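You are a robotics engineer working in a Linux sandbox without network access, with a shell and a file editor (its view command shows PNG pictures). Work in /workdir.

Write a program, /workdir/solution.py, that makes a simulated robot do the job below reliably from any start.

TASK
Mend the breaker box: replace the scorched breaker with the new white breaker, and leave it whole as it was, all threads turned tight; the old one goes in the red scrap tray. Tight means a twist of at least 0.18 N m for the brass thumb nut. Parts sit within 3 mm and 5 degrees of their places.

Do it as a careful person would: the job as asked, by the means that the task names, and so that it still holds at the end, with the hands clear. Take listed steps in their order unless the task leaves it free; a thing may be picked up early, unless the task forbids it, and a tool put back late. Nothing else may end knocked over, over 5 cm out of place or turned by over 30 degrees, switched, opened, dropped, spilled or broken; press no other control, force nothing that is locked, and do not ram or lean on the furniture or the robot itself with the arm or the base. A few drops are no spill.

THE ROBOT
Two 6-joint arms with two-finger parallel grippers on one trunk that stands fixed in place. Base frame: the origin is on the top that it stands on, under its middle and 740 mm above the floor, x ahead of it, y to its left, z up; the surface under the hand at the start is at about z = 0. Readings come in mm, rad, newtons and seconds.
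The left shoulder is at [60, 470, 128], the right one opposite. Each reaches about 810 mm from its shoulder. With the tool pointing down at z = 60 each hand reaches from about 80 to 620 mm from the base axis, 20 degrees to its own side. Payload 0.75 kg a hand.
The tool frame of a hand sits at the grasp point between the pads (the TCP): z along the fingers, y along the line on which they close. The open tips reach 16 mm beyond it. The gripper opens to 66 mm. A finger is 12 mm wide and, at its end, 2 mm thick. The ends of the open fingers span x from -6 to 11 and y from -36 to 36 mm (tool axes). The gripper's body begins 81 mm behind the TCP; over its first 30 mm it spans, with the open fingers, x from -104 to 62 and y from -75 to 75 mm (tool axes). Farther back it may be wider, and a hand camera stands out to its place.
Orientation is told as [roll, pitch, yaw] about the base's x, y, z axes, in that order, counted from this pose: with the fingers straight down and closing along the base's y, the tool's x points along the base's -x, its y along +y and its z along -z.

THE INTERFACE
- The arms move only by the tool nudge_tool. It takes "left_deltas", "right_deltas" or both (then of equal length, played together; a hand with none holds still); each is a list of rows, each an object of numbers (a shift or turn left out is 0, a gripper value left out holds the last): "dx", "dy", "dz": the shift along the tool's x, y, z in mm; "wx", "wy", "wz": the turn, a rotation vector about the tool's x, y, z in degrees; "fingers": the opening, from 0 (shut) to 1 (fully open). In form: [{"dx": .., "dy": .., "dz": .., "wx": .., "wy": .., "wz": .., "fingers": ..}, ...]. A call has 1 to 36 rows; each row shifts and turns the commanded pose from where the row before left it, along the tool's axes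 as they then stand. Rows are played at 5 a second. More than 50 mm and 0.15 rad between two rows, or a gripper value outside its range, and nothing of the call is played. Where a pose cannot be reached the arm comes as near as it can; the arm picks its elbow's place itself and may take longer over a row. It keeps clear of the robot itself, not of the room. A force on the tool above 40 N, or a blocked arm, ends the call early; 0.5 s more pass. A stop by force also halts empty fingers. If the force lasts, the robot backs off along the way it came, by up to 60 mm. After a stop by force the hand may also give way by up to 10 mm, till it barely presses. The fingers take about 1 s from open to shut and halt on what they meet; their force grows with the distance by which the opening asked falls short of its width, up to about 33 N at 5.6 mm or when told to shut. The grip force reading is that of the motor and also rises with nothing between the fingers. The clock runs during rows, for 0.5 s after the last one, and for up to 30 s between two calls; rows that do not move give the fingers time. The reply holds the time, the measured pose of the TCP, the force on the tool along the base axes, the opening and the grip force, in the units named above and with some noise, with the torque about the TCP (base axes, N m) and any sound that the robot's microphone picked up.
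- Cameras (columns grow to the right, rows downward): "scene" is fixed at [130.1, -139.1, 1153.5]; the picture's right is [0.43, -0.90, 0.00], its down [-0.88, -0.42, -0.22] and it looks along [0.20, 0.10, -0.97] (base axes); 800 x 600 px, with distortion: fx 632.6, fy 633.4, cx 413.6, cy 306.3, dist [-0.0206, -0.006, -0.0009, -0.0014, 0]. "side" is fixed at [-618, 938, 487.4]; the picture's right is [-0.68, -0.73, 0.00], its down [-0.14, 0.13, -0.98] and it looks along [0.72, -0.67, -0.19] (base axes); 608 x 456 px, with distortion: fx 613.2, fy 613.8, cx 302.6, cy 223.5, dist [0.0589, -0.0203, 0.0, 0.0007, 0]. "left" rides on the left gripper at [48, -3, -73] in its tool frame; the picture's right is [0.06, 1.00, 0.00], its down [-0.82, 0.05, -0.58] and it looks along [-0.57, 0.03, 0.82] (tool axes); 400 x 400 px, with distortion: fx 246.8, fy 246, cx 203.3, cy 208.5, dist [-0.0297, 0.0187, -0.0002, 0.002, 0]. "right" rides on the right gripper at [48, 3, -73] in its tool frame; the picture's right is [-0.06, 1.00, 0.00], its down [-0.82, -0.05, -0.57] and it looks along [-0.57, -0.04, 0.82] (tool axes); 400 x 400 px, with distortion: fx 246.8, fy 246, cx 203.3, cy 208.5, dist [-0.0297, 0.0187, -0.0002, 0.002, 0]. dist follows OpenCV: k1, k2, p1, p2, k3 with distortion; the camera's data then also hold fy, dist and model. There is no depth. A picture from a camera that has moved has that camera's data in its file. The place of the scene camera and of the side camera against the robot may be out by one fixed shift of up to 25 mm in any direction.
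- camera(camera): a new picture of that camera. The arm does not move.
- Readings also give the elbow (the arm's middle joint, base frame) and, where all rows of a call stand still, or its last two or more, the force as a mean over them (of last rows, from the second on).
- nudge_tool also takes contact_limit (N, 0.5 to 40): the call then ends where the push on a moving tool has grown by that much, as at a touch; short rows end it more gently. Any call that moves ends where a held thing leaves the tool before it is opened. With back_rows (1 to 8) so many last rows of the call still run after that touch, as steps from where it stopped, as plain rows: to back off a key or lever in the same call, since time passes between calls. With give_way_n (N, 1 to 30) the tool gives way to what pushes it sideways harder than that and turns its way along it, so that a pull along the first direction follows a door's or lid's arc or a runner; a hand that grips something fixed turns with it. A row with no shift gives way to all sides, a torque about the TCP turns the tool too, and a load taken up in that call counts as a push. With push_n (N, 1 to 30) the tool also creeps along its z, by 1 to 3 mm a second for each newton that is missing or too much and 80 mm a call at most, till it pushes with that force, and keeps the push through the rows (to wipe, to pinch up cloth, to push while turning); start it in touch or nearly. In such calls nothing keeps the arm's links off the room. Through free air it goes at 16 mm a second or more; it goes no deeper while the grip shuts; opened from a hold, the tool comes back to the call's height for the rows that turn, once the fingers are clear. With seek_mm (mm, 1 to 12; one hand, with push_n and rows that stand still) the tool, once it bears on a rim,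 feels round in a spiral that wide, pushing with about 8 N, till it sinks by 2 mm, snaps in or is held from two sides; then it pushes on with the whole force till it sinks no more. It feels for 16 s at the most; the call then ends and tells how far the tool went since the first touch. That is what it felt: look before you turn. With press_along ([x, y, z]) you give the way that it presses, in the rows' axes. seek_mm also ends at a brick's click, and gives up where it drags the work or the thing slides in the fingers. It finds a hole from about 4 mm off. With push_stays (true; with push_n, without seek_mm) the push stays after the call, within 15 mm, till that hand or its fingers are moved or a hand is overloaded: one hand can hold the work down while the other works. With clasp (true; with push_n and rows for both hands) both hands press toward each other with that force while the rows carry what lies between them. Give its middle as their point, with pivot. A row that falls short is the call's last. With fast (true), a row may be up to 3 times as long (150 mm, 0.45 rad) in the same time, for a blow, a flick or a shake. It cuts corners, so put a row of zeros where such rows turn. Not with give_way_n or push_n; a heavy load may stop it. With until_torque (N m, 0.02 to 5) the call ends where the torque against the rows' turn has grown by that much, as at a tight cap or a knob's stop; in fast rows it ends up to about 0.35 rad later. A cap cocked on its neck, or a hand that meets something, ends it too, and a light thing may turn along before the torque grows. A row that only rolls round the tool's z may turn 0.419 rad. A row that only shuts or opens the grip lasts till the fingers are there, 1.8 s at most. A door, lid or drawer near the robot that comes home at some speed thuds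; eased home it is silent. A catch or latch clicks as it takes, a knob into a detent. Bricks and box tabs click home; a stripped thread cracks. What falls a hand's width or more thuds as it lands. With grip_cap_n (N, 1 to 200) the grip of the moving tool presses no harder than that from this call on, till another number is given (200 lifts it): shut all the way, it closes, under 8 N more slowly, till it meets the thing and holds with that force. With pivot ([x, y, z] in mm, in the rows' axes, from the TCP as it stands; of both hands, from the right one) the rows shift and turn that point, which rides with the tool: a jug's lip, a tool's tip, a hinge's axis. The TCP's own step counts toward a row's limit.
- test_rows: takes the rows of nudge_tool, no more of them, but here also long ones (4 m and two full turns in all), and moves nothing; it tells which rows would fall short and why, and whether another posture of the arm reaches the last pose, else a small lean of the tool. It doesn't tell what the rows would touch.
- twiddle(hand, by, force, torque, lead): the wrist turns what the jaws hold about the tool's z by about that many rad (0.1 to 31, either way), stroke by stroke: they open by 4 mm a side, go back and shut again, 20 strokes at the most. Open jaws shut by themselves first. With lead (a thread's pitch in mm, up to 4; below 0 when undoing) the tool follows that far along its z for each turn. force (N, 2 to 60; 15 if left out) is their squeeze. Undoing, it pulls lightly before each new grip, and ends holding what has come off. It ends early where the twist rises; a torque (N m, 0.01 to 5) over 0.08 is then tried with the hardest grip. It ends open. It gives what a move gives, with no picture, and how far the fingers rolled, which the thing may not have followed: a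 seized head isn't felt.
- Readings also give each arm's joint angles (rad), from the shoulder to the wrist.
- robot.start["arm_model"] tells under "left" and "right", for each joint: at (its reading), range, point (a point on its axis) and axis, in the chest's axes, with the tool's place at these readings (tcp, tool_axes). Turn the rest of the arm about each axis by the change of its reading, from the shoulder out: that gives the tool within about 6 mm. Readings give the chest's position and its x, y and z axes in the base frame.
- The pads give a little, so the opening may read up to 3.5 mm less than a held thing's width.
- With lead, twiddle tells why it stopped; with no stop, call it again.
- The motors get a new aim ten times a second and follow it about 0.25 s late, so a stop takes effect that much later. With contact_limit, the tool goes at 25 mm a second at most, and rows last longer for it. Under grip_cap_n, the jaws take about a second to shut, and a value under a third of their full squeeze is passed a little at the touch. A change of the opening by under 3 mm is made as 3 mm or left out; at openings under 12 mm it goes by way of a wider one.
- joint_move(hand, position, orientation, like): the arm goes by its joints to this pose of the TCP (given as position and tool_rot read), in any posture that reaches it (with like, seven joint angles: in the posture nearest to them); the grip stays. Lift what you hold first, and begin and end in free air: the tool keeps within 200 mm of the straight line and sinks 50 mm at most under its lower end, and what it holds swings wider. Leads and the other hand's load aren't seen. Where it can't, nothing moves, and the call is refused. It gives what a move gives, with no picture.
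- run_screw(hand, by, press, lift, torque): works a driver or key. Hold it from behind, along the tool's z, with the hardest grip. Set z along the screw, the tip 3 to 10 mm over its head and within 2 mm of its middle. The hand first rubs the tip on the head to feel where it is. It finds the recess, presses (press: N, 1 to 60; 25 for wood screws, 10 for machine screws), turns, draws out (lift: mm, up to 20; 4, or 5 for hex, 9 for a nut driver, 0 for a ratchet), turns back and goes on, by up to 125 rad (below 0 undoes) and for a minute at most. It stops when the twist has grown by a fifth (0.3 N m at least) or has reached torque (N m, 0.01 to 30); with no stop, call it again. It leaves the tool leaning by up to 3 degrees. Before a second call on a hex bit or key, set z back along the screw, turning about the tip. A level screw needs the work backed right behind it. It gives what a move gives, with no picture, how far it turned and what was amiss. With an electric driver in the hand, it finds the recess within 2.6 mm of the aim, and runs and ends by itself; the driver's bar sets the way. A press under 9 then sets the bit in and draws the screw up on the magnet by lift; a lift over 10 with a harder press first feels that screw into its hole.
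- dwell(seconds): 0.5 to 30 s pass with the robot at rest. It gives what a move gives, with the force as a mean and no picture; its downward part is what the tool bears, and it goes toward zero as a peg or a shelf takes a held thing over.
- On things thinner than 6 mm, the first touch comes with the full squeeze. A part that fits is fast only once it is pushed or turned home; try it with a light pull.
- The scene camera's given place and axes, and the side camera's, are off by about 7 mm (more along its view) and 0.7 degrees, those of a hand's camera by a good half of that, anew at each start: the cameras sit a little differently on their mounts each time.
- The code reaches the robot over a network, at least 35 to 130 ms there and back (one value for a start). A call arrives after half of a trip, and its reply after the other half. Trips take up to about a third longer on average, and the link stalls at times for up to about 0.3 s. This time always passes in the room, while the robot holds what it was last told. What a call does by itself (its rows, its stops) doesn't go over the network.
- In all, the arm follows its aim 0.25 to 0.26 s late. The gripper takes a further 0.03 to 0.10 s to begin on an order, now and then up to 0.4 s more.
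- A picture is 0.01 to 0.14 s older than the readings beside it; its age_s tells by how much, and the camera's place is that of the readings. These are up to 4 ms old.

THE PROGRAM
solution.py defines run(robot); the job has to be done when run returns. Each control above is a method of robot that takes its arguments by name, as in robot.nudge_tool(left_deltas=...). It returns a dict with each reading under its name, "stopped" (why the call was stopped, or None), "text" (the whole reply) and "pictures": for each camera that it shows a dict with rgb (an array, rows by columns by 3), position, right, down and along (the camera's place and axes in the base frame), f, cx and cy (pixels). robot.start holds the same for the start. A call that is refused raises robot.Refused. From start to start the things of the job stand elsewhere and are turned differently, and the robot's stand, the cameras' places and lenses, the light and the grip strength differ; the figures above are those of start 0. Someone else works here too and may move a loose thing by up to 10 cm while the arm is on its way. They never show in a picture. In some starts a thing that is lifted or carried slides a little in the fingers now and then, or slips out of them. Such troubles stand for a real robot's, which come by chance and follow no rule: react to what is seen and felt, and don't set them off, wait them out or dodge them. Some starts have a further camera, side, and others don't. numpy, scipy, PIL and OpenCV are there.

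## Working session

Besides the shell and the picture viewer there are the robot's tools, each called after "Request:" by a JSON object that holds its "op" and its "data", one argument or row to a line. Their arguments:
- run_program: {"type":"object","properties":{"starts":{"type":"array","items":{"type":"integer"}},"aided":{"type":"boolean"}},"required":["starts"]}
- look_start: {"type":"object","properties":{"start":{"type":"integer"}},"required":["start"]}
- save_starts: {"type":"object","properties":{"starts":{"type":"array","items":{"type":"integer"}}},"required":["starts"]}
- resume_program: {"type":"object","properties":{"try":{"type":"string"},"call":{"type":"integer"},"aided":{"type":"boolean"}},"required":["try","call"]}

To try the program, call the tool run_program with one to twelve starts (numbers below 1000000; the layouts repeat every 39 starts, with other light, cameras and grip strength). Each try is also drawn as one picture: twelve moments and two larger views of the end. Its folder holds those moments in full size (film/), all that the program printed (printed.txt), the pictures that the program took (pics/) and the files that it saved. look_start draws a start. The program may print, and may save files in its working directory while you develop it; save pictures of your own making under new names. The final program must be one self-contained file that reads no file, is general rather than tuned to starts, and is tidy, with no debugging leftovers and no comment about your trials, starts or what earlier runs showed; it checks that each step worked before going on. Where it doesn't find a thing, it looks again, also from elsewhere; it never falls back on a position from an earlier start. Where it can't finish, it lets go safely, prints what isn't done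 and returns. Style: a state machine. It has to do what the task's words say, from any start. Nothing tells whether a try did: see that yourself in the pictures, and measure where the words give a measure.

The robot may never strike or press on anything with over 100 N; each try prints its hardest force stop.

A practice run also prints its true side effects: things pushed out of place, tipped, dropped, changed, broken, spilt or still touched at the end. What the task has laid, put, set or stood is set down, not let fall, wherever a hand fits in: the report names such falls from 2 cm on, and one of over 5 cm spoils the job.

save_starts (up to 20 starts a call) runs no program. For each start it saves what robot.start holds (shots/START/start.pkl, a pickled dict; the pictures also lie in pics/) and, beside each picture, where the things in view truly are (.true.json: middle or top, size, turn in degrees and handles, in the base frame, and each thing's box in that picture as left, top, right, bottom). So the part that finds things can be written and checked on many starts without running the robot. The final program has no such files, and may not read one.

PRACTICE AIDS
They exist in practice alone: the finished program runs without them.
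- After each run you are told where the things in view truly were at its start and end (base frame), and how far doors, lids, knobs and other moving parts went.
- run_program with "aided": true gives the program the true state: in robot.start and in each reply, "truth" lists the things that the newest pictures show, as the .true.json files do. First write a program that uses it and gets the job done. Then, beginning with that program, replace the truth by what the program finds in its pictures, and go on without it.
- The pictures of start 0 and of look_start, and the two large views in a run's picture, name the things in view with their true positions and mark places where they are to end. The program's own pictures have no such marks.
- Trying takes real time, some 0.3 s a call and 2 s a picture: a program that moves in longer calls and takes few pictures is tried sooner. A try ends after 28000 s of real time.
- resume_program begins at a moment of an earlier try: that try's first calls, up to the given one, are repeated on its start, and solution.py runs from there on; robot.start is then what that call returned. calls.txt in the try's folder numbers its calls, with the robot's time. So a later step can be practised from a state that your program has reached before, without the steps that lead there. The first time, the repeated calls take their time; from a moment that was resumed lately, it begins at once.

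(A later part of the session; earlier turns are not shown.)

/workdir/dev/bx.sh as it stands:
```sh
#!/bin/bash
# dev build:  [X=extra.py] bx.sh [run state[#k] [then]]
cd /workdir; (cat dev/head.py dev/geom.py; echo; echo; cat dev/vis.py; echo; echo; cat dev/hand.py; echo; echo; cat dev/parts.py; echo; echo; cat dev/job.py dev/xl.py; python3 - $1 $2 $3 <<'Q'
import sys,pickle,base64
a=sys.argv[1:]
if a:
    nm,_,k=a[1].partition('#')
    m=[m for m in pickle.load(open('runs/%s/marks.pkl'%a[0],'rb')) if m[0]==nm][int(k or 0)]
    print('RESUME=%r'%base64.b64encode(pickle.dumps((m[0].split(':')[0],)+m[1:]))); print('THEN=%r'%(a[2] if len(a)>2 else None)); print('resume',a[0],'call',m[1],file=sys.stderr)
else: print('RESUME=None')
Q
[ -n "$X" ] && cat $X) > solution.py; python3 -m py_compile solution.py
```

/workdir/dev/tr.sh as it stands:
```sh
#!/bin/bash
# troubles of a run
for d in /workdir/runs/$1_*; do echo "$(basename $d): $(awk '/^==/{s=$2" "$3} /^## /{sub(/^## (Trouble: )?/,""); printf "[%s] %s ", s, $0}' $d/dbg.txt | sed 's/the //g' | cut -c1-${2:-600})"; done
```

```bash
cd /workdir; dev/bx.sh; for f in head geom vis hand parts job; do cp dev/$f.py dev/old/${f}_029.py; done; rm -rf runs/01[0-9]_*/log.pkl runs/021_*/log.pkl
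```

```text
(no output)
```

Request:
{"op": "run_program", "data": {
  "starts": [108,109,112,116,117,118,119,120,121,122,123,124],
  "aided": true
}}

```text
start 108: the program ran to its end; ended at 1179 s after 834 calls; force stops 0; side effects: none; picture: runs/029_start108/film.png
truly, at the start (base frame, mm): grey breaker cover middle [318.0, -45.0, 67.0], turned -90.0 degrees; grey main switch middle [318.0, -9.0, 57.0], turned -90.0 degrees; new white breaker middle [443.0, -154.0, 49.0], turned 24.0 degrees; cream lighting breaker middle [318.0, -81.0, 57.0], turned -90.0 degrees; orange busbar middle [349.0, -45.0, 70.0], turned -90.0 degrees; brass thumb nut middle [318.0, 36.0, 81.0], turned -90.0 degrees; brass thumb nut middle [318.0, -126.0, 81.0], turned -90.0 degrees; scorched breaker middle [318.0, -45.0, 57.0], turned -90.0 degrees; red scrap tray inside top [428.0, -365.0, 16.0], turned -90.0 degrees; wooden breaker case middle [318.0, -45.0, 51.0], turned -90.0 degrees; teal kit board middle [358.0, -45.0, 19.0], turned -90.0 degrees; red scrap tray middle [428.0, -365.0, 30.0], turned -90.0 degrees; fuse board leaflet middle [636.0, 120.0, 133.0], turned -90.0 degrees; breaker box leaflet middle [636.0, -320.0, 133.0], turned -90.0 degrees
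truly, at the end (base frame, mm): grey breaker cover middle [318.0, -43.0, 67.0], turned -90.0 degrees; grey main switch middle [317.0, -8.0, 57.0], turned -89.0 degrees; new white breaker middle [317.0, -44.0, 57.0], turned -89.0 degrees; cream lighting breaker middle [318.0, -80.0, 57.0], turned -89.0 degrees; orange busbar middle [349.0, -44.0, 70.0], turned -89.0 degrees; brass thumb nut middle [317.0, 37.0, 81.0], turned -60.0 degrees; brass thumb nut middle [318.0, -125.0, 81.0], turned -50.0 degrees; scorched breaker middle [427.0, -367.0, 53.0], turned -90.0 degrees; green t-shirt middle [276.0, 507.0, 29.0], its own corners (two of the hem, then the upper outer ends) [[191.0, 506.0, 6.0], [274.0, 474.0, 18.0], [254.0, 607.0, 5.0], [261.0, 433.0, 5.0]], the middle of its top edge [343.0, 594.0, 7.0], 19% lying open; red scrap tray middle [428.0, -365.0, 30.0], turned -90.0 degrees; blue wash tub middle [404.0, 510.0, 25.0], turned -90.0 degrees; grey t-shirt middle [496.0, 507.0, 29.0], its own corners (two of the hem, then the upper outer ends) [[411.0, 506.0, 6.0], [494.0, 474.0, 18.0], [474.0, 607.0, 5.0], [481.0, 433.0, 5.0]], the middle of its top edge [563.0, 594.0, 7.0], 19% lying open; breaker box leaflet middle [636.0, -320.0, 133.0], turned -90.0 degrees; stock carton middle [100.0, -770.0, 440.0], turned -180.0 degrees; 6 A stock carton lid middle [100.0, -763.0, 472.0], turned to -0.0 degrees (shut 0.0, open 170.0)
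truly, parts that move: 6 A stock carton lid turns from 0 (shut) to 170 (open) degrees: -0 at the start, -0 to -0 on the way, -0 at the end
The breaker box is mended. [troubles 0]

start 109: the program ran to its end; ended at 1242 s after 860 calls; force stops 0; side effects: none; picture: runs/029_start109/film.png
truly, at the start (base frame, mm): grey breaker cover middle [318.0, -45.0, 67.0], turned -90.0 degrees; grey main switch middle [318.0, -9.0, 57.0], turned -90.0 degrees; new white breaker middle [384.0, -231.0, 49.0], turned -35.0 degrees; cream lighting breaker middle [318.0, -81.0, 57.0], turned -90.0 degrees; orange busbar middle [349.0, -45.0, 70.0], turned -90.0 degrees; brass thumb nut middle [318.0, 36.0, 81.0], turned -90.0 degrees; brass thumb nut middle [318.0, -126.0, 81.0], turned -90.0 degrees; scorched breaker middle [318.0, -45.0, 57.0], turned -90.0 degrees; red scrap tray inside top [428.0, -365.0, 16.0], turned -90.0 degrees; red scrap tray middle [428.0, -365.0, 30.0], turned -90.0 degrees; wooden breaker case middle [318.0, -45.0, 51.0], turned -90.0 degrees; teal kit board middle [358.0, -45.0, 19.0], turned -90.0 degrees; breaker box leaflet middle [636.0, -320.0, 133.0], turned -90.0 degrees; fuse board leaflet middle [636.0, 120.0, 133.0], turned -90.0 degrees
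truly, at the end (base frame, mm): grey breaker cover middle [318.0, -44.0, 67.0], turned -90.0 degrees; grey main switch middle [317.0, -8.0, 57.0], turned -89.0 degrees; new white breaker middle [317.0, -44.0, 57.0], turned -90.0 degrees; cream lighting breaker middle [318.0, -80.0, 57.0], turned -89.0 degrees; orange busbar middle [348.0, -44.0, 70.0], turned -89.0 degrees; brass thumb nut middle [316.0, 37.0, 81.0], turned -79.0 degrees; brass thumb nut middle [318.0, -125.0, 81.0], turned -46.0 degrees; scorched breaker middle [425.0, -365.0, 53.0], turned -90.0 degrees; red scrap tray inside top [428.0, -365.0, 16.0], turned -90.0 degrees; green t-shirt middle [277.0, 507.0, 29.0], its own corners (two of the hem, then the upper outer ends) [[191.0, 506.0, 6.0], [275.0, 474.0, 18.0], [254.0, 606.0, 5.0], [261.0, 433.0, 5.0]], the middle of its top edge [343.0, 594.0, 7.0], 19% lying open; blue wash tub middle [404.0, 510.0, 25.0], turned -90.0 degrees; red scrap tray middle [428.0, -365.0, 30.0], turned -90.0 degrees; breaker box leaflet middle [636.0, -320.0, 133.0], turned -90.0 degrees; stock carton middle [100.0, -770.0, 440.0], turned -180.0 degrees; 6 A stock carton lid middle [100.0, -763.0, 472.0], turned to -0.0 degrees (shut 0.0, open 170.0)
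truly, parts that move: 6 A stock carton lid turns from 0 (shut) to 170 (open) degrees: -0 at the start, -0 to -0 on the way, -0 at the end
The breaker box is mended. [troubles 0]

start 112: the program ran to its end; ended at 1187 s after 837 calls; force stops 0; side effects: none; picture: runs/029_start112/film.png
truly, at the start (base frame, mm): grey breaker cover middle [318.0, -45.0, 67.0], turned -90.0 degrees; grey main switch middle [318.0, -9.0, 57.0], turned -90.0 degrees; new white breaker middle [407.0, -213.0, 49.0], turned 37.0 degrees; cream lighting breaker middle [318.0, -81.0, 57.0], turned -90.0 degrees; orange busbar middle [349.0, -45.0, 70.0], turned -90.0 degrees; brass thumb nut middle [318.0, 36.0, 81.0], turned -90.0 degrees; brass thumb nut middle [318.0, -126.0, 81.0], turned -90.0 degrees; scorched breaker middle [318.0, -45.0, 57.0], turned -90.0 degrees; red scrap tray inside top [428.0, -365.0, 16.0], turned -90.0 degrees; grey t-shirt middle [496.0, 507.0, 29.0], its own corners (two of the hem, then the upper outer ends) [[411.0, 506.0, 6.0], [494.0, 474.0, 18.0], [474.0, 607.0, 5.0], [481.0, 433.0, 5.0]], the middle of its top edge [563.0, 594.0, 7.0], 19% lying open; blue wash tub middle [404.0, 510.0, 25.0], turned -90.0 degrees; green t-shirt middle [276.0, 507.0, 29.0], its own corners (two of the hem, then the upper outer ends) [[191.0, 506.0, 6.0], [274.0, 474.0, 18.0], [254.0, 607.0, 5.0], [261.0, 433.0, 5.0]], the middle of its top edge [343.0, 594.0, 7.0], 19% lying open; red scrap tray middle [428.0, -365.0, 30.0], turned -90.0 degrees; wooden breaker case middle [318.0, -45.0, 51.0], turned -90.0 degrees; teal kit board middle [358.0, -45.0, 19.0], turned -90.0 degrees; breaker box leaflet middle [636.0, -320.0, 133.0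], turned -90.0 degrees
truly, at the end (base frame, mm): grey breaker cover middle [318.0, -45.0, 67.0], turned -90.0 degrees; grey main switch middle [317.0, -9.0, 57.0], turned -90.0 degrees; new white breaker middle [317.0, -45.0, 57.0], turned -90.0 degrees; cream lighting breaker middle [317.0, -81.0, 57.0], turned -90.0 degrees; orange busbar middle [348.0, -45.0, 70.0], turned -89.0 degrees; brass thumb nut middle [317.0, 36.0, 81.0], turned -47.0 degrees; brass thumb nut middle [317.0, -126.0, 81.0], turned -47.0 degrees; scorched breaker middle [424.0, -364.0, 53.0], turned -90.0 degrees; green t-shirt middle [276.0, 507.0, 29.0], its own corners (two of the hem, then the upper outer ends) [[191.0, 506.0, 6.0], [274.0, 474.0, 18.0], [254.0, 607.0, 5.0], [261.0, 433.0, 5.0]], the middle of its top edge [343.0, 594.0, 7.0], 19% lying open; red scrap tray middle [428.0, -365.0, 30.0], turned -90.0 degrees; blue wash tub middle [404.0, 510.0, 25.0], turned -90.0 degrees; grey t-shirt middle [496.0, 507.0, 29.0], its own corners (two of the hem, then the upper outer ends) [[411.0, 506.0, 6.0], [494.0, 474.0, 18.0], [474.0, 607.0, 5.0], [481.0, 433.0, 5.0]], the middle of its top edge [563.0, 594.0, 7.0], 19% lying open; breaker box leaflet middle [636.0, -320.0, 133.0], turned -90.0 degrees
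The breaker box is mended. [troubles 0]

start 116: the program ran to its end; ended at 1225 s after 852 calls; force stops 0; side effects: none; picture: runs/029_start116/film.png
truly, at the start (base frame, mm): grey breaker cover middle [318.0, -45.0, 67.0], turned -90.0 degrees; grey main switch middle [318.0, -9.0, 57.0], turned -90.0 degrees; new white breaker middle [476.0, -200.0, 49.0], turned 28.0 degrees; cream lighting breaker middle [318.0, -81.0, 57.0], turned -90.0 degrees; orange busbar middle [349.0, -45.0, 70.0], turned -90.0 degrees; brass thumb nut middle [318.0, 36.0, 81.0], turned -90.0 degrees; brass thumb nut middle [318.0, -126.0, 81.0], turned -90.0 degrees; scorched breaker middle [318.0, -45.0, 57.0], turned -90.0 degrees; red scrap tray inside top [428.0, -365.0, 16.0], turned -90.0 degrees; blue wash tub middle [404.0, 510.0, 25.0], turned -90.0 degrees; grey t-shirt middle [497.0, 507.0, 29.0], its own corners (two of the hem, then the upper outer ends) [[411.0, 506.0, 6.0], [495.0, 474.0, 18.0], [474.0, 606.0, 5.0], [481.0, 433.0, 5.0]], the middle of its top edge [563.0, 594.0, 7.0], 19% lying open; green t-shirt middle [277.0, 507.0, 29.0], its own corners (two of the hem, then the upper outer ends) [[191.0, 506.0, 6.0], [275.0, 474.0, 18.0], [254.0, 606.0, 5.0], [261.0, 433.0, 5.0]], the middle of its top edge [343.0, 594.0, 7.0], 19% lying open; red scrap tray middle [428.0, -365.0, 30.0], turned -90.0 degrees; wooden breaker case middle [318.0, -45.0, 51.0], turned -90.0 degrees; teal kit board middle [358.0, -45.0, 19.0], turned -90.0 degrees; breaker box leaflet middle [636.0, -320.0, 133.0], turned -90.0 degrees
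truly, at the end (base frame, mm): grey breaker cover middle [318.0, -45.0, 67.0], turned -90.0 degrees; grey main switch middle [317.0, -8.0, 57.0], turned -90.0 degrees; new white breaker middle [317.0, -44.0, 57.0], turned -90.0 degrees; cream lighting breaker middle [317.0, -80.0, 57.0], turned -90.0 degrees; orange busbar middle [349.0, -44.0, 70.0], turned -90.0 degrees; brass thumb nut middle [317.0, 37.0, 81.0], turned -45.0 degrees; brass thumb nut middle [317.0, -125.0, 81.0], turned -19.0 degrees; scorched breaker middle [425.0, -367.0, 53.0], turned -91.0 degrees; red scrap tray inside top [428.0, -365.0, 16.0], turned -90.0 degrees; green t-shirt middle [277.0, 507.0, 29.0], its own corners (two of the hem, then the upper outer ends) [[191.0, 506.0, 6.0], [275.0, 474.0, 18.0], [254.0, 606.0, 5.0], [261.0, 433.0, 5.0]], the middle of its top edge [343.0, 594.0, 7.0], 19% lying open; blue wash tub middle [404.0, 510.0, 25.0], turned -90.0 degrees; red scrap tray middle [428.0, -365.0, 30.0], turned -90.0 degrees; grey t-shirt middle [497.0, 507.0, 29.0], its own corners (two of the hem, then the upper outer ends) [[411.0, 506.0, 6.0], [495.0, 474.0, 18.0], [474.0, 606.0, 5.0], [481.0, 433.0, 5.0]], the middle of its top edge [563.0, 594.0, 7.0], 19% lying open; breaker box leaflet middle [636.0, -320.0, 133.0], turned -90.0 degrees; stock carton middle [100.0, -770.0, 440.0], turned -180.0 degrees; 6 A stock carton lid middle [100.0, -763.0, 472.0], turned to -0.0 degrees (shut 0.0, open 170.0)
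truly, parts that move: 6 A stock carton lid turns from 0 (shut) to 170 (open) degrees: -0 at the start, -0 to -0 on the way, -0 at the end
The breaker box is mended. [troubles 2]

start 117: the program ran to its end; ended at 1206 s after 875 calls; force stops 0; side effects: none; picture: runs/029_start117/film.png
truly, at the start (base frame, mm): grey breaker cover middle [318.0, -45.0, 67.0], turned -90.0 degrees; grey main switch middle [318.0, -9.0, 57.0], turned -90.0 degrees; new white breaker middle [267.0, -203.0, 49.0], turned -162.0 degrees; cream lighting breaker middle [318.0, -81.0, 57.0], turned -90.0 degrees; orange busbar middle [349.0, -45.0, 70.0], turned -90.0 degrees; brass thumb nut middle [318.0, 36.0, 81.0], turned -90.0 degrees; brass thumb nut middle [318.0, -126.0, 81.0], turned -90.0 degrees; scorched breaker middle [318.0, -45.0, 57.0], turned -90.0 degrees; red scrap tray inside top [428.0, -365.0, 16.0], turned -90.0 degrees; grey t-shirt middle [496.0, 507.0, 29.0], its own corners (two of the hem, then the upper outer ends) [[411.0, 506.0, 6.0], [494.0, 474.0, 18.0], [474.0, 607.0, 5.0], [481.0, 433.0, 5.0]], the middle of its top edge [563.0, 594.0, 7.0], 19% lying open; blue wash tub middle [404.0, 510.0, 25.0], turned -90.0 degrees; green t-shirt middle [276.0, 507.0, 29.0], its own corners (two of the hem, then the upper outer ends) [[191.0, 506.0, 6.0], [274.0, 474.0, 18.0], [254.0, 607.0, 5.0], [261.0, 433.0, 5.0]], the middle of its top edge [343.0, 594.0, 7.0], 19% lying open; red scrap tray middle [428.0, -365.0, 30.0], turned -90.0 degrees; wooden breaker case middle [318.0, -45.0, 51.0], turned -90.0 degrees; breaker box leaflet middle [636.0, -320.0, 133.0], turned -90.0 degrees; teal kit board middle [358.0, -45.0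, 19.0], turned -90.0 degrees
truly, at the end (base frame, mm): grey breaker cover middle [318.0, -43.0, 67.0], turned -90.0 degrees; grey main switch middle [317.0, -7.0, 57.0], turned -90.0 degrees; new white breaker middle [317.0, -44.0, 57.0], turned -90.0 degrees; cream lighting breaker middle [318.0, -80.0, 57.0], turned -89.0 degrees; orange busbar middle [349.0, -43.0, 70.0], turned -89.0 degrees; brass thumb nut middle [317.0, 37.0, 81.0], turned -22.0 degrees; brass thumb nut middle [318.0, -125.0, 81.0], turned -30.0 degrees; scorched breaker middle [433.0, -364.0, 53.0], turned -90.0 degrees; red scrap tray inside top [428.0, -364.0, 16.0], turned -90.0 degrees; green t-shirt middle [276.0, 507.0, 29.0], its own corners (two of the hem, then the upper outer ends) [[191.0, 506.0, 6.0], [274.0, 474.0, 18.0], [254.0, 607.0, 5.0], [261.0, 433.0, 5.0]], the middle of its top edge [343.0, 594.0, 7.0], 19% lying open; blue wash tub middle [404.0, 510.0, 25.0], turned -90.0 degrees; red scrap tray middle [428.0, -364.0, 30.0], turned -90.0 degrees; grey t-shirt middle [496.0, 507.0, 29.0], its own corners (two of the hem, then the upper outer ends) [[411.0, 506.0, 6.0], [494.0, 474.0, 18.0], [474.0, 607.0, 5.0], [481.0, 433.0, 5.0]], the middle of its top edge [563.0, 594.0, 7.0], 19% lying open; breaker box leaflet middle [636.0, -320.0, 133.0], turned -90.0 degrees; stock carton middle [100.0, -770.0, 440.0], turned -180.0 degrees; 6 A stock carton lid middle [100.0, -763.0, 472.0], turned to -0.0 degrees (shut 0.0, open 170.0)
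truly, parts that move: 6 A stock carton lid turns from 0 (shut) to 170 (open) degrees: -0 at the start, -0 to -0 on the way, -0 at the end
The breaker box is mended. [troubles 0]

start 118: the program ran to its end; ended at 1114 s after 799 calls; force stops 0; side effects: none; picture: runs/029_start118/film.png
truly, at the start (base frame, mm): grey breaker cover middle [318.0, -45.0, 67.0], turned -90.0 degrees; grey main switch middle [318.0, -9.0, 57.0], turned -90.0 degrees; new white breaker middle [458.0, -241.0, 49.0], turned -109.0 degrees; cream lighting breaker middle [318.0, -81.0, 57.0], turned -90.0 degrees; orange busbar middle [349.0, -45.0, 70.0], turned -90.0 degrees; brass thumb nut middle [318.0, 36.0, 81.0], turned -90.0 degrees; brass thumb nut middle [318.0, -126.0, 81.0], turned -90.0 degrees; scorched breaker middle [318.0, -45.0, 57.0], turned -90.0 degrees; red scrap tray inside top [428.0, -365.0, 16.0], turned -90.0 degrees; wooden breaker case middle [318.0, -45.0, 51.0], turned -90.0 degrees; teal kit board middle [358.0, -45.0, 19.0], turned -90.0 degrees; red scrap tray middle [428.0, -365.0, 30.0], turned -90.0 degrees; breaker box leaflet middle [636.0, -320.0, 133.0], turned -90.0 degrees; fuse board leaflet middle [636.0, 120.0, 133.0], turned -90.0 degrees
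truly, at the end (base frame, mm): grey breaker cover middle [318.0, -45.0, 67.0], turned -89.0 degrees; grey main switch middle [317.0, -9.0, 57.0], turned -89.0 degrees; new white breaker middle [317.0, -45.0, 57.0], turned -89.0 degrees; cream lighting breaker middle [318.0, -81.0, 57.0], turned -89.0 degrees; orange busbar middle [349.0, -44.0, 70.0], turned -89.0 degrees; brass thumb nut middle [316.0, 36.0, 81.0], turned -73.0 degrees; brass thumb nut middle [319.0, -125.0, 81.0], turned -33.0 degrees; scorched breaker middle [427.0, -364.0, 53.0], turned -90.0 degrees; green t-shirt middle [276.0, 507.0, 29.0], its own corners (two of the hem, then the upper outer ends) [[191.0, 506.0, 6.0], [274.0, 474.0, 18.0], [254.0, 607.0, 5.0], [261.0, 433.0, 5.0]], the middle of its top edge [343.0, 594.0, 7.0], 19% lying open; blue wash tub middle [404.0, 510.0, 25.0], turned -90.0 degrees; red scrap tray middle [428.0, -365.0, 30.0], turned -90.0 degrees; grey t-shirt middle [496.0, 507.0, 29.0], its own corners (two of the hem, then the upper outer ends) [[411.0, 506.0, 6.0], [494.0, 474.0, 18.0], [474.0, 607.0, 5.0], [481.0, 433.0, 5.0]], the middle of its top edge [563.0, 594.0, 7.0], 19% lying open; breaker box leaflet middle [636.0, -320.0, 133.0], turned -90.0 degrees
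The breaker box is mended. [troubles 0]

start 119: the program ran to its end; ended at 1503 s after 821 calls; force stops 0; side effects: none; picture: runs/029_start119/film.png
truly, at the start (base frame, mm): grey breaker cover middle [318.0, -45.0, 67.0], turned -90.0 degrees; grey main switch middle [318.0, -9.0, 57.0], turned -90.0 degrees; new white breaker middle [360.0, -208.0, 49.0], turned -169.0 degrees; cream lighting breaker middle [318.0, -81.0, 57.0], turned -90.0 degrees; orange busbar middle [349.0, -45.0, 70.0], turned -90.0 degrees; brass thumb nut middle [318.0, 36.0, 81.0], turned -90.0 degrees; brass thumb nut middle [318.0, -126.0, 81.0], turned -90.0 degrees; scorched breaker middle [318.0, -45.0, 57.0], turned -90.0 degrees; red scrap tray inside top [428.0, -365.0, 16.0], turned -90.0 degrees; wooden breaker case middle [318.0, -45.0, 51.0], turned -90.0 degrees; teal kit board middle [358.0, -45.0, 19.0], turned -90.0 degrees; red scrap tray middle [428.0, -365.0, 30.0], turned -90.0 degrees; fuse board leaflet middle [636.0, 120.0, 133.0], turned -90.0 degrees; breaker box leaflet middle [636.0, -320.0, 133.0], turned -90.0 degrees
truly, at the end (base frame, mm): grey breaker cover middle [104.0, -189.0, 24.0], turned -90.0 degrees; grey main switch middle [317.0, -9.0, 57.0], turned -90.0 degrees; new white breaker middle [317.0, -45.0, 57.0], turned -90.0 degrees; cream lighting breaker middle [317.0, -82.0, 57.0], turned -90.0 degrees; orange busbar middle [355.0, -44.0, 71.0], turned -90.0 degrees; brass thumb nut middle [312.0, 120.0, 20.0], turned 18.0 degrees; brass thumb nut middle [280.0, -209.0, 20.0], turned 20.0 degrees; scorched breaker middle [428.0, -364.0, 53.0], turned -89.0 degrees; red scrap tray inside top [428.0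, -365.0, 16.0], turned -90.0 degrees; red scrap tray middle [428.0, -365.0, 30.0], turned -90.0 degrees; breaker box leaflet middle [636.0, -320.0, 133.0], turned -90.0 degrees; stock carton middle [100.0, -770.0, 440.0], turned -180.0 degrees; 6 A stock carton lid middle [100.0, -763.0, 472.0], turned to -0.0 degrees (shut 0.0, open 170.0)
truly, parts that move: 6 A stock carton lid turns from 0 (shut) to 170 (open) degrees: -0 at the start, -0 to -0 on the way, -0 at the end
Not done: the left thumb nut, the right thumb nut, the cover, the busbar. [troubles 24]

start 120: the program ran to its end; ended at 1220 s after 845 calls; force stops 0; side effects: none; picture: runs/029_start120/film.png
truly, at the start (base frame, mm): grey breaker cover middle [318.0, -45.0, 67.0], turned -90.0 degrees; grey main switch middle [318.0, -9.0, 57.0], turned -90.0 degrees; new white breaker middle [464.0, -202.0, 49.0], turned 151.0 degrees; cream lighting breaker middle [318.0, -81.0, 57.0], turned -90.0 degrees; orange busbar middle [349.0, -45.0, 70.0], turned -90.0 degrees; brass thumb nut middle [318.0, 36.0, 81.0], turned -90.0 degrees; brass thumb nut middle [318.0, -126.0, 81.0], turned -90.0 degrees; scorched breaker middle [318.0, -45.0, 57.0], turned -90.0 degrees; red scrap tray inside top [322.0, -268.0, 16.0], turned -113.0 degrees; wooden breaker case middle [318.0, -45.0, 51.0], turned -90.0 degrees; teal kit board middle [358.0, -45.0, 19.0], turned -90.0 degrees; red scrap tray middle [322.0, -268.0, 30.0], turned -113.0 degrees; fuse board leaflet middle [636.0, 120.0, 133.0], turned -90.0 degrees; breaker box leaflet middle [636.0, -320.0, 133.0], turned -90.0 degrees
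truly, at the end (base frame, mm): grey breaker cover middle [318.0, -44.0, 67.0], turned -90.0 degrees; grey main switch middle [317.0, -9.0, 57.0], turned -90.0 degrees; new white breaker middle [317.0, -45.0, 57.0], turned -90.0 degrees; cream lighting breaker middle [317.0, -81.0, 57.0], turned -90.0 degrees; orange busbar middle [348.0, -45.0, 70.0], turned -90.0 degrees; brass thumb nut middle [317.0, 36.0, 81.0], turned 2.0 degrees; brass thumb nut middle [317.0, -126.0, 81.0], turned -34.0 degrees; scorched breaker middle [319.0, -272.0, 53.0], turned -89.0 degrees; red scrap tray inside top [322.0, -268.0, 16.0], turned -113.0 degrees; green t-shirt middle [277.0, 507.0, 29.0], its own corners (two of the hem, then the upper outer ends) [[191.0, 506.0, 6.0], [275.0, 474.0, 18.0], [254.0, 606.0, 5.0], [261.0, 433.0, 5.0]], the middle of its top edge [343.0, 594.0, 7.0], 19% lying open; blue wash tub middle [404.0, 510.0, 25.0], turned -90.0 degrees; red scrap tray middle [322.0, -268.0, 30.0], turned -113.0 degrees; grey t-shirt middle [497.0, 507.0, 29.0], its own corners (two of the hem, then the upper outer ends) [[411.0, 506.0, 6.0], [495.0, 474.0, 18.0], [474.0, 606.0, 5.0], [481.0, 433.0, 5.0]], the middle of its top edge [563.0, 594.0, 7.0], 19% lying open; breaker box leaflet middle [636.0, -320.0, 133.0], turned -90.0 degrees; stock carton middle [100.0, -770.0, 440.0], turned -180.0 degrees
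The breaker box is mended. [troubles 1]

start 121: the program ran to its end; ended at 1153 s after 866 calls; force stops 0; side effects: none; picture: runs/029_start121/film.png
truly, at the start (base frame, mm): grey breaker cover middle [318.0, -45.0, 67.0], turned -90.0 degrees; grey main switch middle [318.0, -9.0, 57.0], turned -90.0 degrees; new white breaker middle [445.0, -151.0, 49.0], turned -147.0 degrees; cream lighting breaker middle [318.0, -81.0, 57.0], turned -90.0 degrees; orange busbar middle [349.0, -45.0, 70.0], turned -90.0 degrees; brass thumb nut middle [318.0, 36.0, 81.0], turned -90.0 degrees; brass thumb nut middle [318.0, -126.0, 81.0], turned -90.0 degrees; scorched breaker middle [318.0, -45.0, 57.0], turned -90.0 degrees; red scrap tray inside top [422.0, -323.0, 16.0], turned -99.0 degrees; blue wash tub middle [404.0, 510.0, 25.0], turned -90.0 degrees; grey t-shirt middle [497.0, 507.0, 29.0], its own corners (two of the hem, then the upper outer ends) [[411.0, 506.0, 6.0], [495.0, 474.0, 18.0], [474.0, 606.0, 5.0], [481.0, 433.0, 5.0]], the middle of its top edge [563.0, 594.0, 7.0], 19% lying open; red scrap tray middle [422.0, -323.0, 30.0], turned -99.0 degrees; green t-shirt middle [277.0, 507.0, 29.0], its own corners (two of the hem, then the upper outer ends) [[191.0, 506.0, 6.0], [275.0, 474.0, 18.0], [254.0, 606.0, 5.0], [261.0, 433.0, 5.0]], the middle of its top edge [343.0, 594.0, 7.0], 19% lying open; wooden breaker case middle [318.0, -45.0, 51.0], turned -90.0 degrees; breaker box leaflet middle [636.0, -320.0, 133.0], turned -90.0 degrees; teal kit board middle [358.0, -45.0, 19.0], turned -90.0 degrees
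truly, at the end (base frame, mm): grey breaker cover middle [318.0, -44.0, 67.0], turned -90.0 degrees; grey main switch middle [317.0, -7.0, 57.0], turned -90.0 degrees; new white breaker middle [317.0, -44.0, 57.0], turned -90.0 degrees; cream lighting breaker middle [317.0, -80.0, 57.0], turned -90.0 degrees; orange busbar middle [348.0, -44.0, 70.0], turned -90.0 degrees; brass thumb nut middle [317.0, 37.0, 81.0], turned -45.0 degrees; brass thumb nut middle [318.0, -125.0, 81.0], turned 15.0 degrees; scorched breaker middle [421.0, -325.0, 53.0], turned -90.0 degrees; green t-shirt middle [277.0, 507.0, 29.0], its own corners (two of the hem, then the upper outer ends) [[191.0, 506.0, 6.0], [275.0, 474.0, 18.0], [254.0, 606.0, 5.0], [261.0, 433.0, 5.0]], the middle of its top edge [343.0, 594.0, 7.0], 19% lying open; blue wash tub middle [404.0, 510.0, 25.0], turned -90.0 degrees; red scrap tray middle [422.0, -323.0, 30.0], turned -99.0 degrees; grey t-shirt middle [497.0, 507.0, 29.0], its own corners (two of the hem, then the upper outer ends) [[411.0, 506.0, 6.0], [495.0, 474.0, 18.0], [474.0, 606.0, 5.0], [481.0, 433.0, 5.0]], the middle of its top edge [563.0, 594.0, 7.0], 19% lying open; breaker box leaflet middle [636.0, -320.0, 133.0], turned -90.0 degrees; stock carton middle [100.0, -770.0, 440.0], turned -180.0 degrees
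The breaker box is mended. [troubles 0]

start 122: the program ran to its end; ended at 1230 s after 831 calls; force stops 0; side effects: none; picture: runs/029_start122/film.png
truly, at the start (base frame, mm): grey breaker cover middle [318.0, -45.0, 67.0], turned -90.0 degrees; grey main switch middle [318.0, -9.0, 57.0], turned -90.0 degrees; new white breaker middle [460.0, -156.0, 49.0], turned -52.0 degrees; cream lighting breaker middle [318.0, -81.0, 57.0], turned -90.0 degrees; orange busbar middle [349.0, -45.0, 70.0], turned -90.0 degrees; brass thumb nut middle [318.0, 36.0, 81.0], turned -90.0 degrees; brass thumb nut middle [318.0, -126.0, 81.0], turned -90.0 degrees; scorched breaker middle [318.0, -45.0, 57.0], turned -90.0 degrees; red scrap tray inside top [428.0, -365.0, 16.0], turned -90.0 degrees; wooden breaker case middle [318.0, -45.0, 51.0], turned -90.0 degrees; red scrap tray middle [428.0, -365.0, 30.0], turned -90.0 degrees; teal kit board middle [358.0, -45.0, 19.0], turned -90.0 degrees; breaker box leaflet middle [636.0, -320.0, 133.0], turned -90.0 degrees; fuse board leaflet middle [636.0, 120.0, 133.0], turned -90.0 degrees
truly, at the end (base frame, mm): grey breaker cover middle [318.0, -43.0, 67.0], turned -90.0 degrees; grey main switch middle [317.0, -8.0, 57.0], turned -90.0 degrees; new white breaker middle [317.0, -44.0, 57.0], turned -90.0 degrees; cream lighting breaker middle [318.0, -80.0, 57.0], turned -90.0 degrees; orange busbar middle [349.0, -44.0, 70.0], turned -90.0 degrees; brass thumb nut middle [317.0, 37.0, 81.0], turned -56.0 degrees; brass thumb nut middle [318.0, -125.0, 81.0], turned -48.0 degrees; scorched breaker middle [426.0, -367.0, 53.0], turned -90.0 degrees; red scrap tray inside top [428.0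, -365.0, 16.0], turned -90.0 degrees; red scrap tray middle [428.0, -365.0, 30.0], turned -90.0 degrees; blue wash tub middle [404.0, 510.0, 25.0], turned -90.0 degrees; breaker box leaflet middle [636.0, -320.0, 133.0], turned -90.0 degrees
The breaker box is mended. [troubles 0]

start 123: the program ran to its end; ended at 1314 s after 905 calls; force stops 0; side effects: none; picture: runs/029_start123/film.png
truly, at the start (base frame, mm): grey breaker cover middle [318.0, -45.0, 67.0], turned -90.0 degrees; grey main switch middle [318.0, -9.0, 57.0], turned -90.0 degrees; new white breaker middle [444.0, -205.0, 49.0], turned -5.0 degrees; cream lighting breaker middle [318.0, -81.0, 57.0], turned -90.0 degrees; orange busbar middle [349.0, -45.0, 70.0], turned -90.0 degrees; brass thumb nut middle [318.0, 36.0, 81.0], turned -90.0 degrees; brass thumb nut middle [318.0, -126.0, 81.0], turned -90.0 degrees; scorched breaker middle [318.0, -45.0, 57.0], turned -90.0 degrees; red scrap tray inside top [428.0, -365.0, 16.0], turned -90.0 degrees; wooden breaker case middle [318.0, -45.0, 51.0], turned -90.0 degrees; teal kit board middle [358.0, -45.0, 19.0], turned -90.0 degrees; red scrap tray middle [428.0, -365.0, 30.0], turned -90.0 degrees; fuse board leaflet middle [636.0, 120.0, 133.0], turned -90.0 degrees; breaker box leaflet middle [636.0, -320.0, 133.0], turned -90.0 degrees
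truly, at the end (base frame, mm): grey breaker cover middle [318.0, -43.0, 67.0], turned -90.0 degrees; grey main switch middle [317.0, -8.0, 57.0], turned -90.0 degrees; new white breaker middle [317.0, -44.0, 57.0], turned -90.0 degrees; cream lighting breaker middle [318.0, -80.0, 57.0], turned -90.0 degrees; orange busbar middle [349.0, -44.0, 70.0], turned -89.0 degrees; brass thumb nut middle [317.0, 37.0, 81.0], turned -56.0 degrees; brass thumb nut middle [318.0, -125.0, 81.0], turned 6.0 degrees; scorched breaker middle [425.0, -368.0, 53.0], turned -90.0 degrees; blue wash tub middle [404.0, 510.0, 25.0], turned -90.0 degrees; red scrap tray middle [428.0, -365.0, 30.0], turned -90.0 degrees; grey t-shirt middle [496.0, 507.0, 29.0], its own corners (two of the hem, then the upper outer ends) [[411.0, 506.0, 6.0], [494.0, 474.0, 18.0], [474.0, 607.0, 5.0], [481.0, 433.0, 5.0]], the middle of its top edge [563.0, 594.0, 7.0], 19% lying open; breaker box leaflet middle [636.0, -320.0, 133.0], turned -90.0 degrees; 6 A stock carton lid middle [100.0, -763.0, 472.0], turned to -0.0 degrees (shut 0.0, open 170.0)
truly, parts that move: 6 A stock carton lid turns from 0 (shut) to 170 (open) degrees: -0 at the start, -0 to -0 on the way, -0 at the end
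The breaker box is mended. [troubles 0]

start 124: the program ran to its end; ended at 1168 s after 844 calls; force stops 0; side effects: none; picture: runs/029_start124/film.png
truly, at the start (base frame, mm): grey breaker cover middle [318.0, -45.0, 67.0], turned -90.0 degrees; grey main switch middle [318.0, -9.0, 57.0], turned -90.0 degrees; new white breaker middle [434.0, -209.0, 49.0], turned 69.0 degrees; cream lighting breaker middle [318.0, -81.0, 57.0], turned -90.0 degrees; orange busbar middle [349.0, -45.0, 70.0], turned -90.0 degrees; brass thumb nut middle [318.0, 36.0, 81.0], turned -90.0 degrees; brass thumb nut middle [318.0, -126.0, 81.0], turned -90.0 degrees; scorched breaker middle [318.0, -45.0, 57.0], turned -90.0 degrees; red scrap tray inside top [428.0, -365.0, 16.0], turned -90.0 degrees; wooden breaker case middle [318.0, -45.0, 51.0], turned -90.0 degrees; teal kit board middle [358.0, -45.0, 19.0], turned -90.0 degrees; red scrap tray middle [428.0, -365.0, 30.0], turned -90.0 degrees; breaker box leaflet middle [636.0, -320.0, 133.0], turned -90.0 degrees; fuse board leaflet middle [636.0, 120.0, 133.0], turned -90.0 degrees
truly, at the end (base frame, mm): grey breaker cover middle [318.0, -43.0, 67.0], turned -89.0 degrees; grey main switch middle [317.0, -8.0, 57.0], turned -89.0 degrees; new white breaker middle [317.0, -44.0, 57.0], turned -89.0 degrees; cream lighting breaker middle [318.0, -80.0, 57.0], turned -89.0 degrees; orange busbar middle [349.0, -44.0, 70.0], turned -89.0 degrees; brass thumb nut middle [316.0, 37.0, 81.0], turned -81.0 degrees; brass thumb nut middle [318.0, -125.0, 81.0], turned -39.0 degrees; scorched breaker middle [422.0, -363.0, 53.0], turned -88.0 degrees; red scrap tray inside top [428.0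, -365.0, 16.0], turned -90.0 degrees; green t-shirt middle [276.0, 507.0, 29.0], its own corners (two of the hem, then the upper outer ends) [[191.0, 506.0, 6.0], [274.0, 474.0, 18.0], [254.0, 607.0, 5.0], [261.0, 433.0, 5.0]], the middle of its top edge [343.0, 594.0, 7.0], 19% lying open; blue wash tub middle [404.0, 510.0, 25.0], turned -90.0 degrees; red scrap tray middle [428.0, -365.0, 30.0], turned -90.0 degrees; grey t-shirt middle [496.0, 507.0, 29.0], its own corners (two of the hem, then the upper outer ends) [[411.0, 506.0, 6.0], [494.0, 474.0, 18.0], [474.0, 607.0, 5.0], [481.0, 433.0, 5.0]], the middle of its top edge [563.0, 594.0, 7.0], 19% lying open; breaker box leaflet middle [636.0, -320.0, 133.0], turned -90.0 degrees
The breaker box is mended. [troubles 0]
```

```bash
cd /workdir; dev/tr.sh 029 700 | grep -v ": \[report" ; grep -n "^==" runs/029_start119/dbg.txt | awk '{printf "%s %s; ",$2,$3}' | cut -c1-1500
```

```text
029_start116: [lift:right 166] right thumb nut does not come up. [insert:cover 414] cover does not go into its place. [report: 852] The breaker box is mended. 
029_start119: [press_home:busbar 452] busbar is not in its place. [search:busbar 466] busbar was not found. [search:busbar 509] busbar was not found. [take:busbar 581] busbar cannot be gripped as it lies. [take:busbar 590] busbar cannot be gripped as it lies. [take:busbar 598] busbar cannot be gripped as it lies. [take:busbar 606] busbar cannot be gripped as it lies. [take:busbar 622] busbar cannot be gripped as it lies. [take:busbar 630] busbar cannot be gripped as it lies. [take:busbar 638] busbar cannot be gripped as it lies. [take:busbar 654] busbar cannot be gripped as it lies. [search:busbar 656] busbar was not found. [take:busbar 730] busbar cannot be gripped as it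 lies. [take:busbar 739] busbar ca
029_start120: [lift:left 649] left hand was stopped: stopped in row 7 (left hand): held thing left tool; commanded pose is now measured one. [report: 845] The breaker box is mended. 
prepare: 0; find_box: 21; search:new 36; search:scrap 44; unscrew:left 52; take:left 96; lift:left 107; park:left 110; unscrew:right 122; take:right 172; lift:right 182; park:right 185; take:cover 197; lift:cover 211; park:cover 214; take:busbar 227; lift:busbar 240; park:busbar 243; take:busbar 256; lift:busbar 271; park:busbar 273; take:scorched 287; lift:scorched 304; scrap:scorched 307; take:new 323; lift:new 337; insert:new 339; press_home:new 390; take:busbar 400; lift:busbar 418; insert:busbar 420; press_home:busbar 452; recover:busbar 464; search:busbar 466; recover:busbar 507; search:busbar 509; recover:busbar 554; search:busbar 556; take:busbar 581; recover:busbar 581; search:busbar 583; take:busbar 590; recover:busbar 590; search:busbar 592; take:busbar 598; recover:busbar 598; search:busbar 600; take:busbar 606; recover:busbar 606; search:busbar 608; take:busbar 622; recover:busbar 622; search:busbar 624; take:busbar 630; recover:busbar 630; search:busbar 632; take:busbar 638; recover:busbar 638; search:busbar 640; take:busbar 654; recover:busbar 654; search:busbar 656; recover:busbar 700; search:busbar 702; take:busbar 730; recover:busbar 730; search:busbar 732; take:busbar 739; recover:busbar 739; search:busbar 741; take:busbar 747; recover:busbar 747; search:busbar 749; take:busbar 755; recover:busbar 755; search:busbar 757; take:busbar 763; recover:busbar 763; search:busbar 765; take:busbar 771; recover:busbar 771; search:busbar 773; take:busbar 779; recover:b
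```

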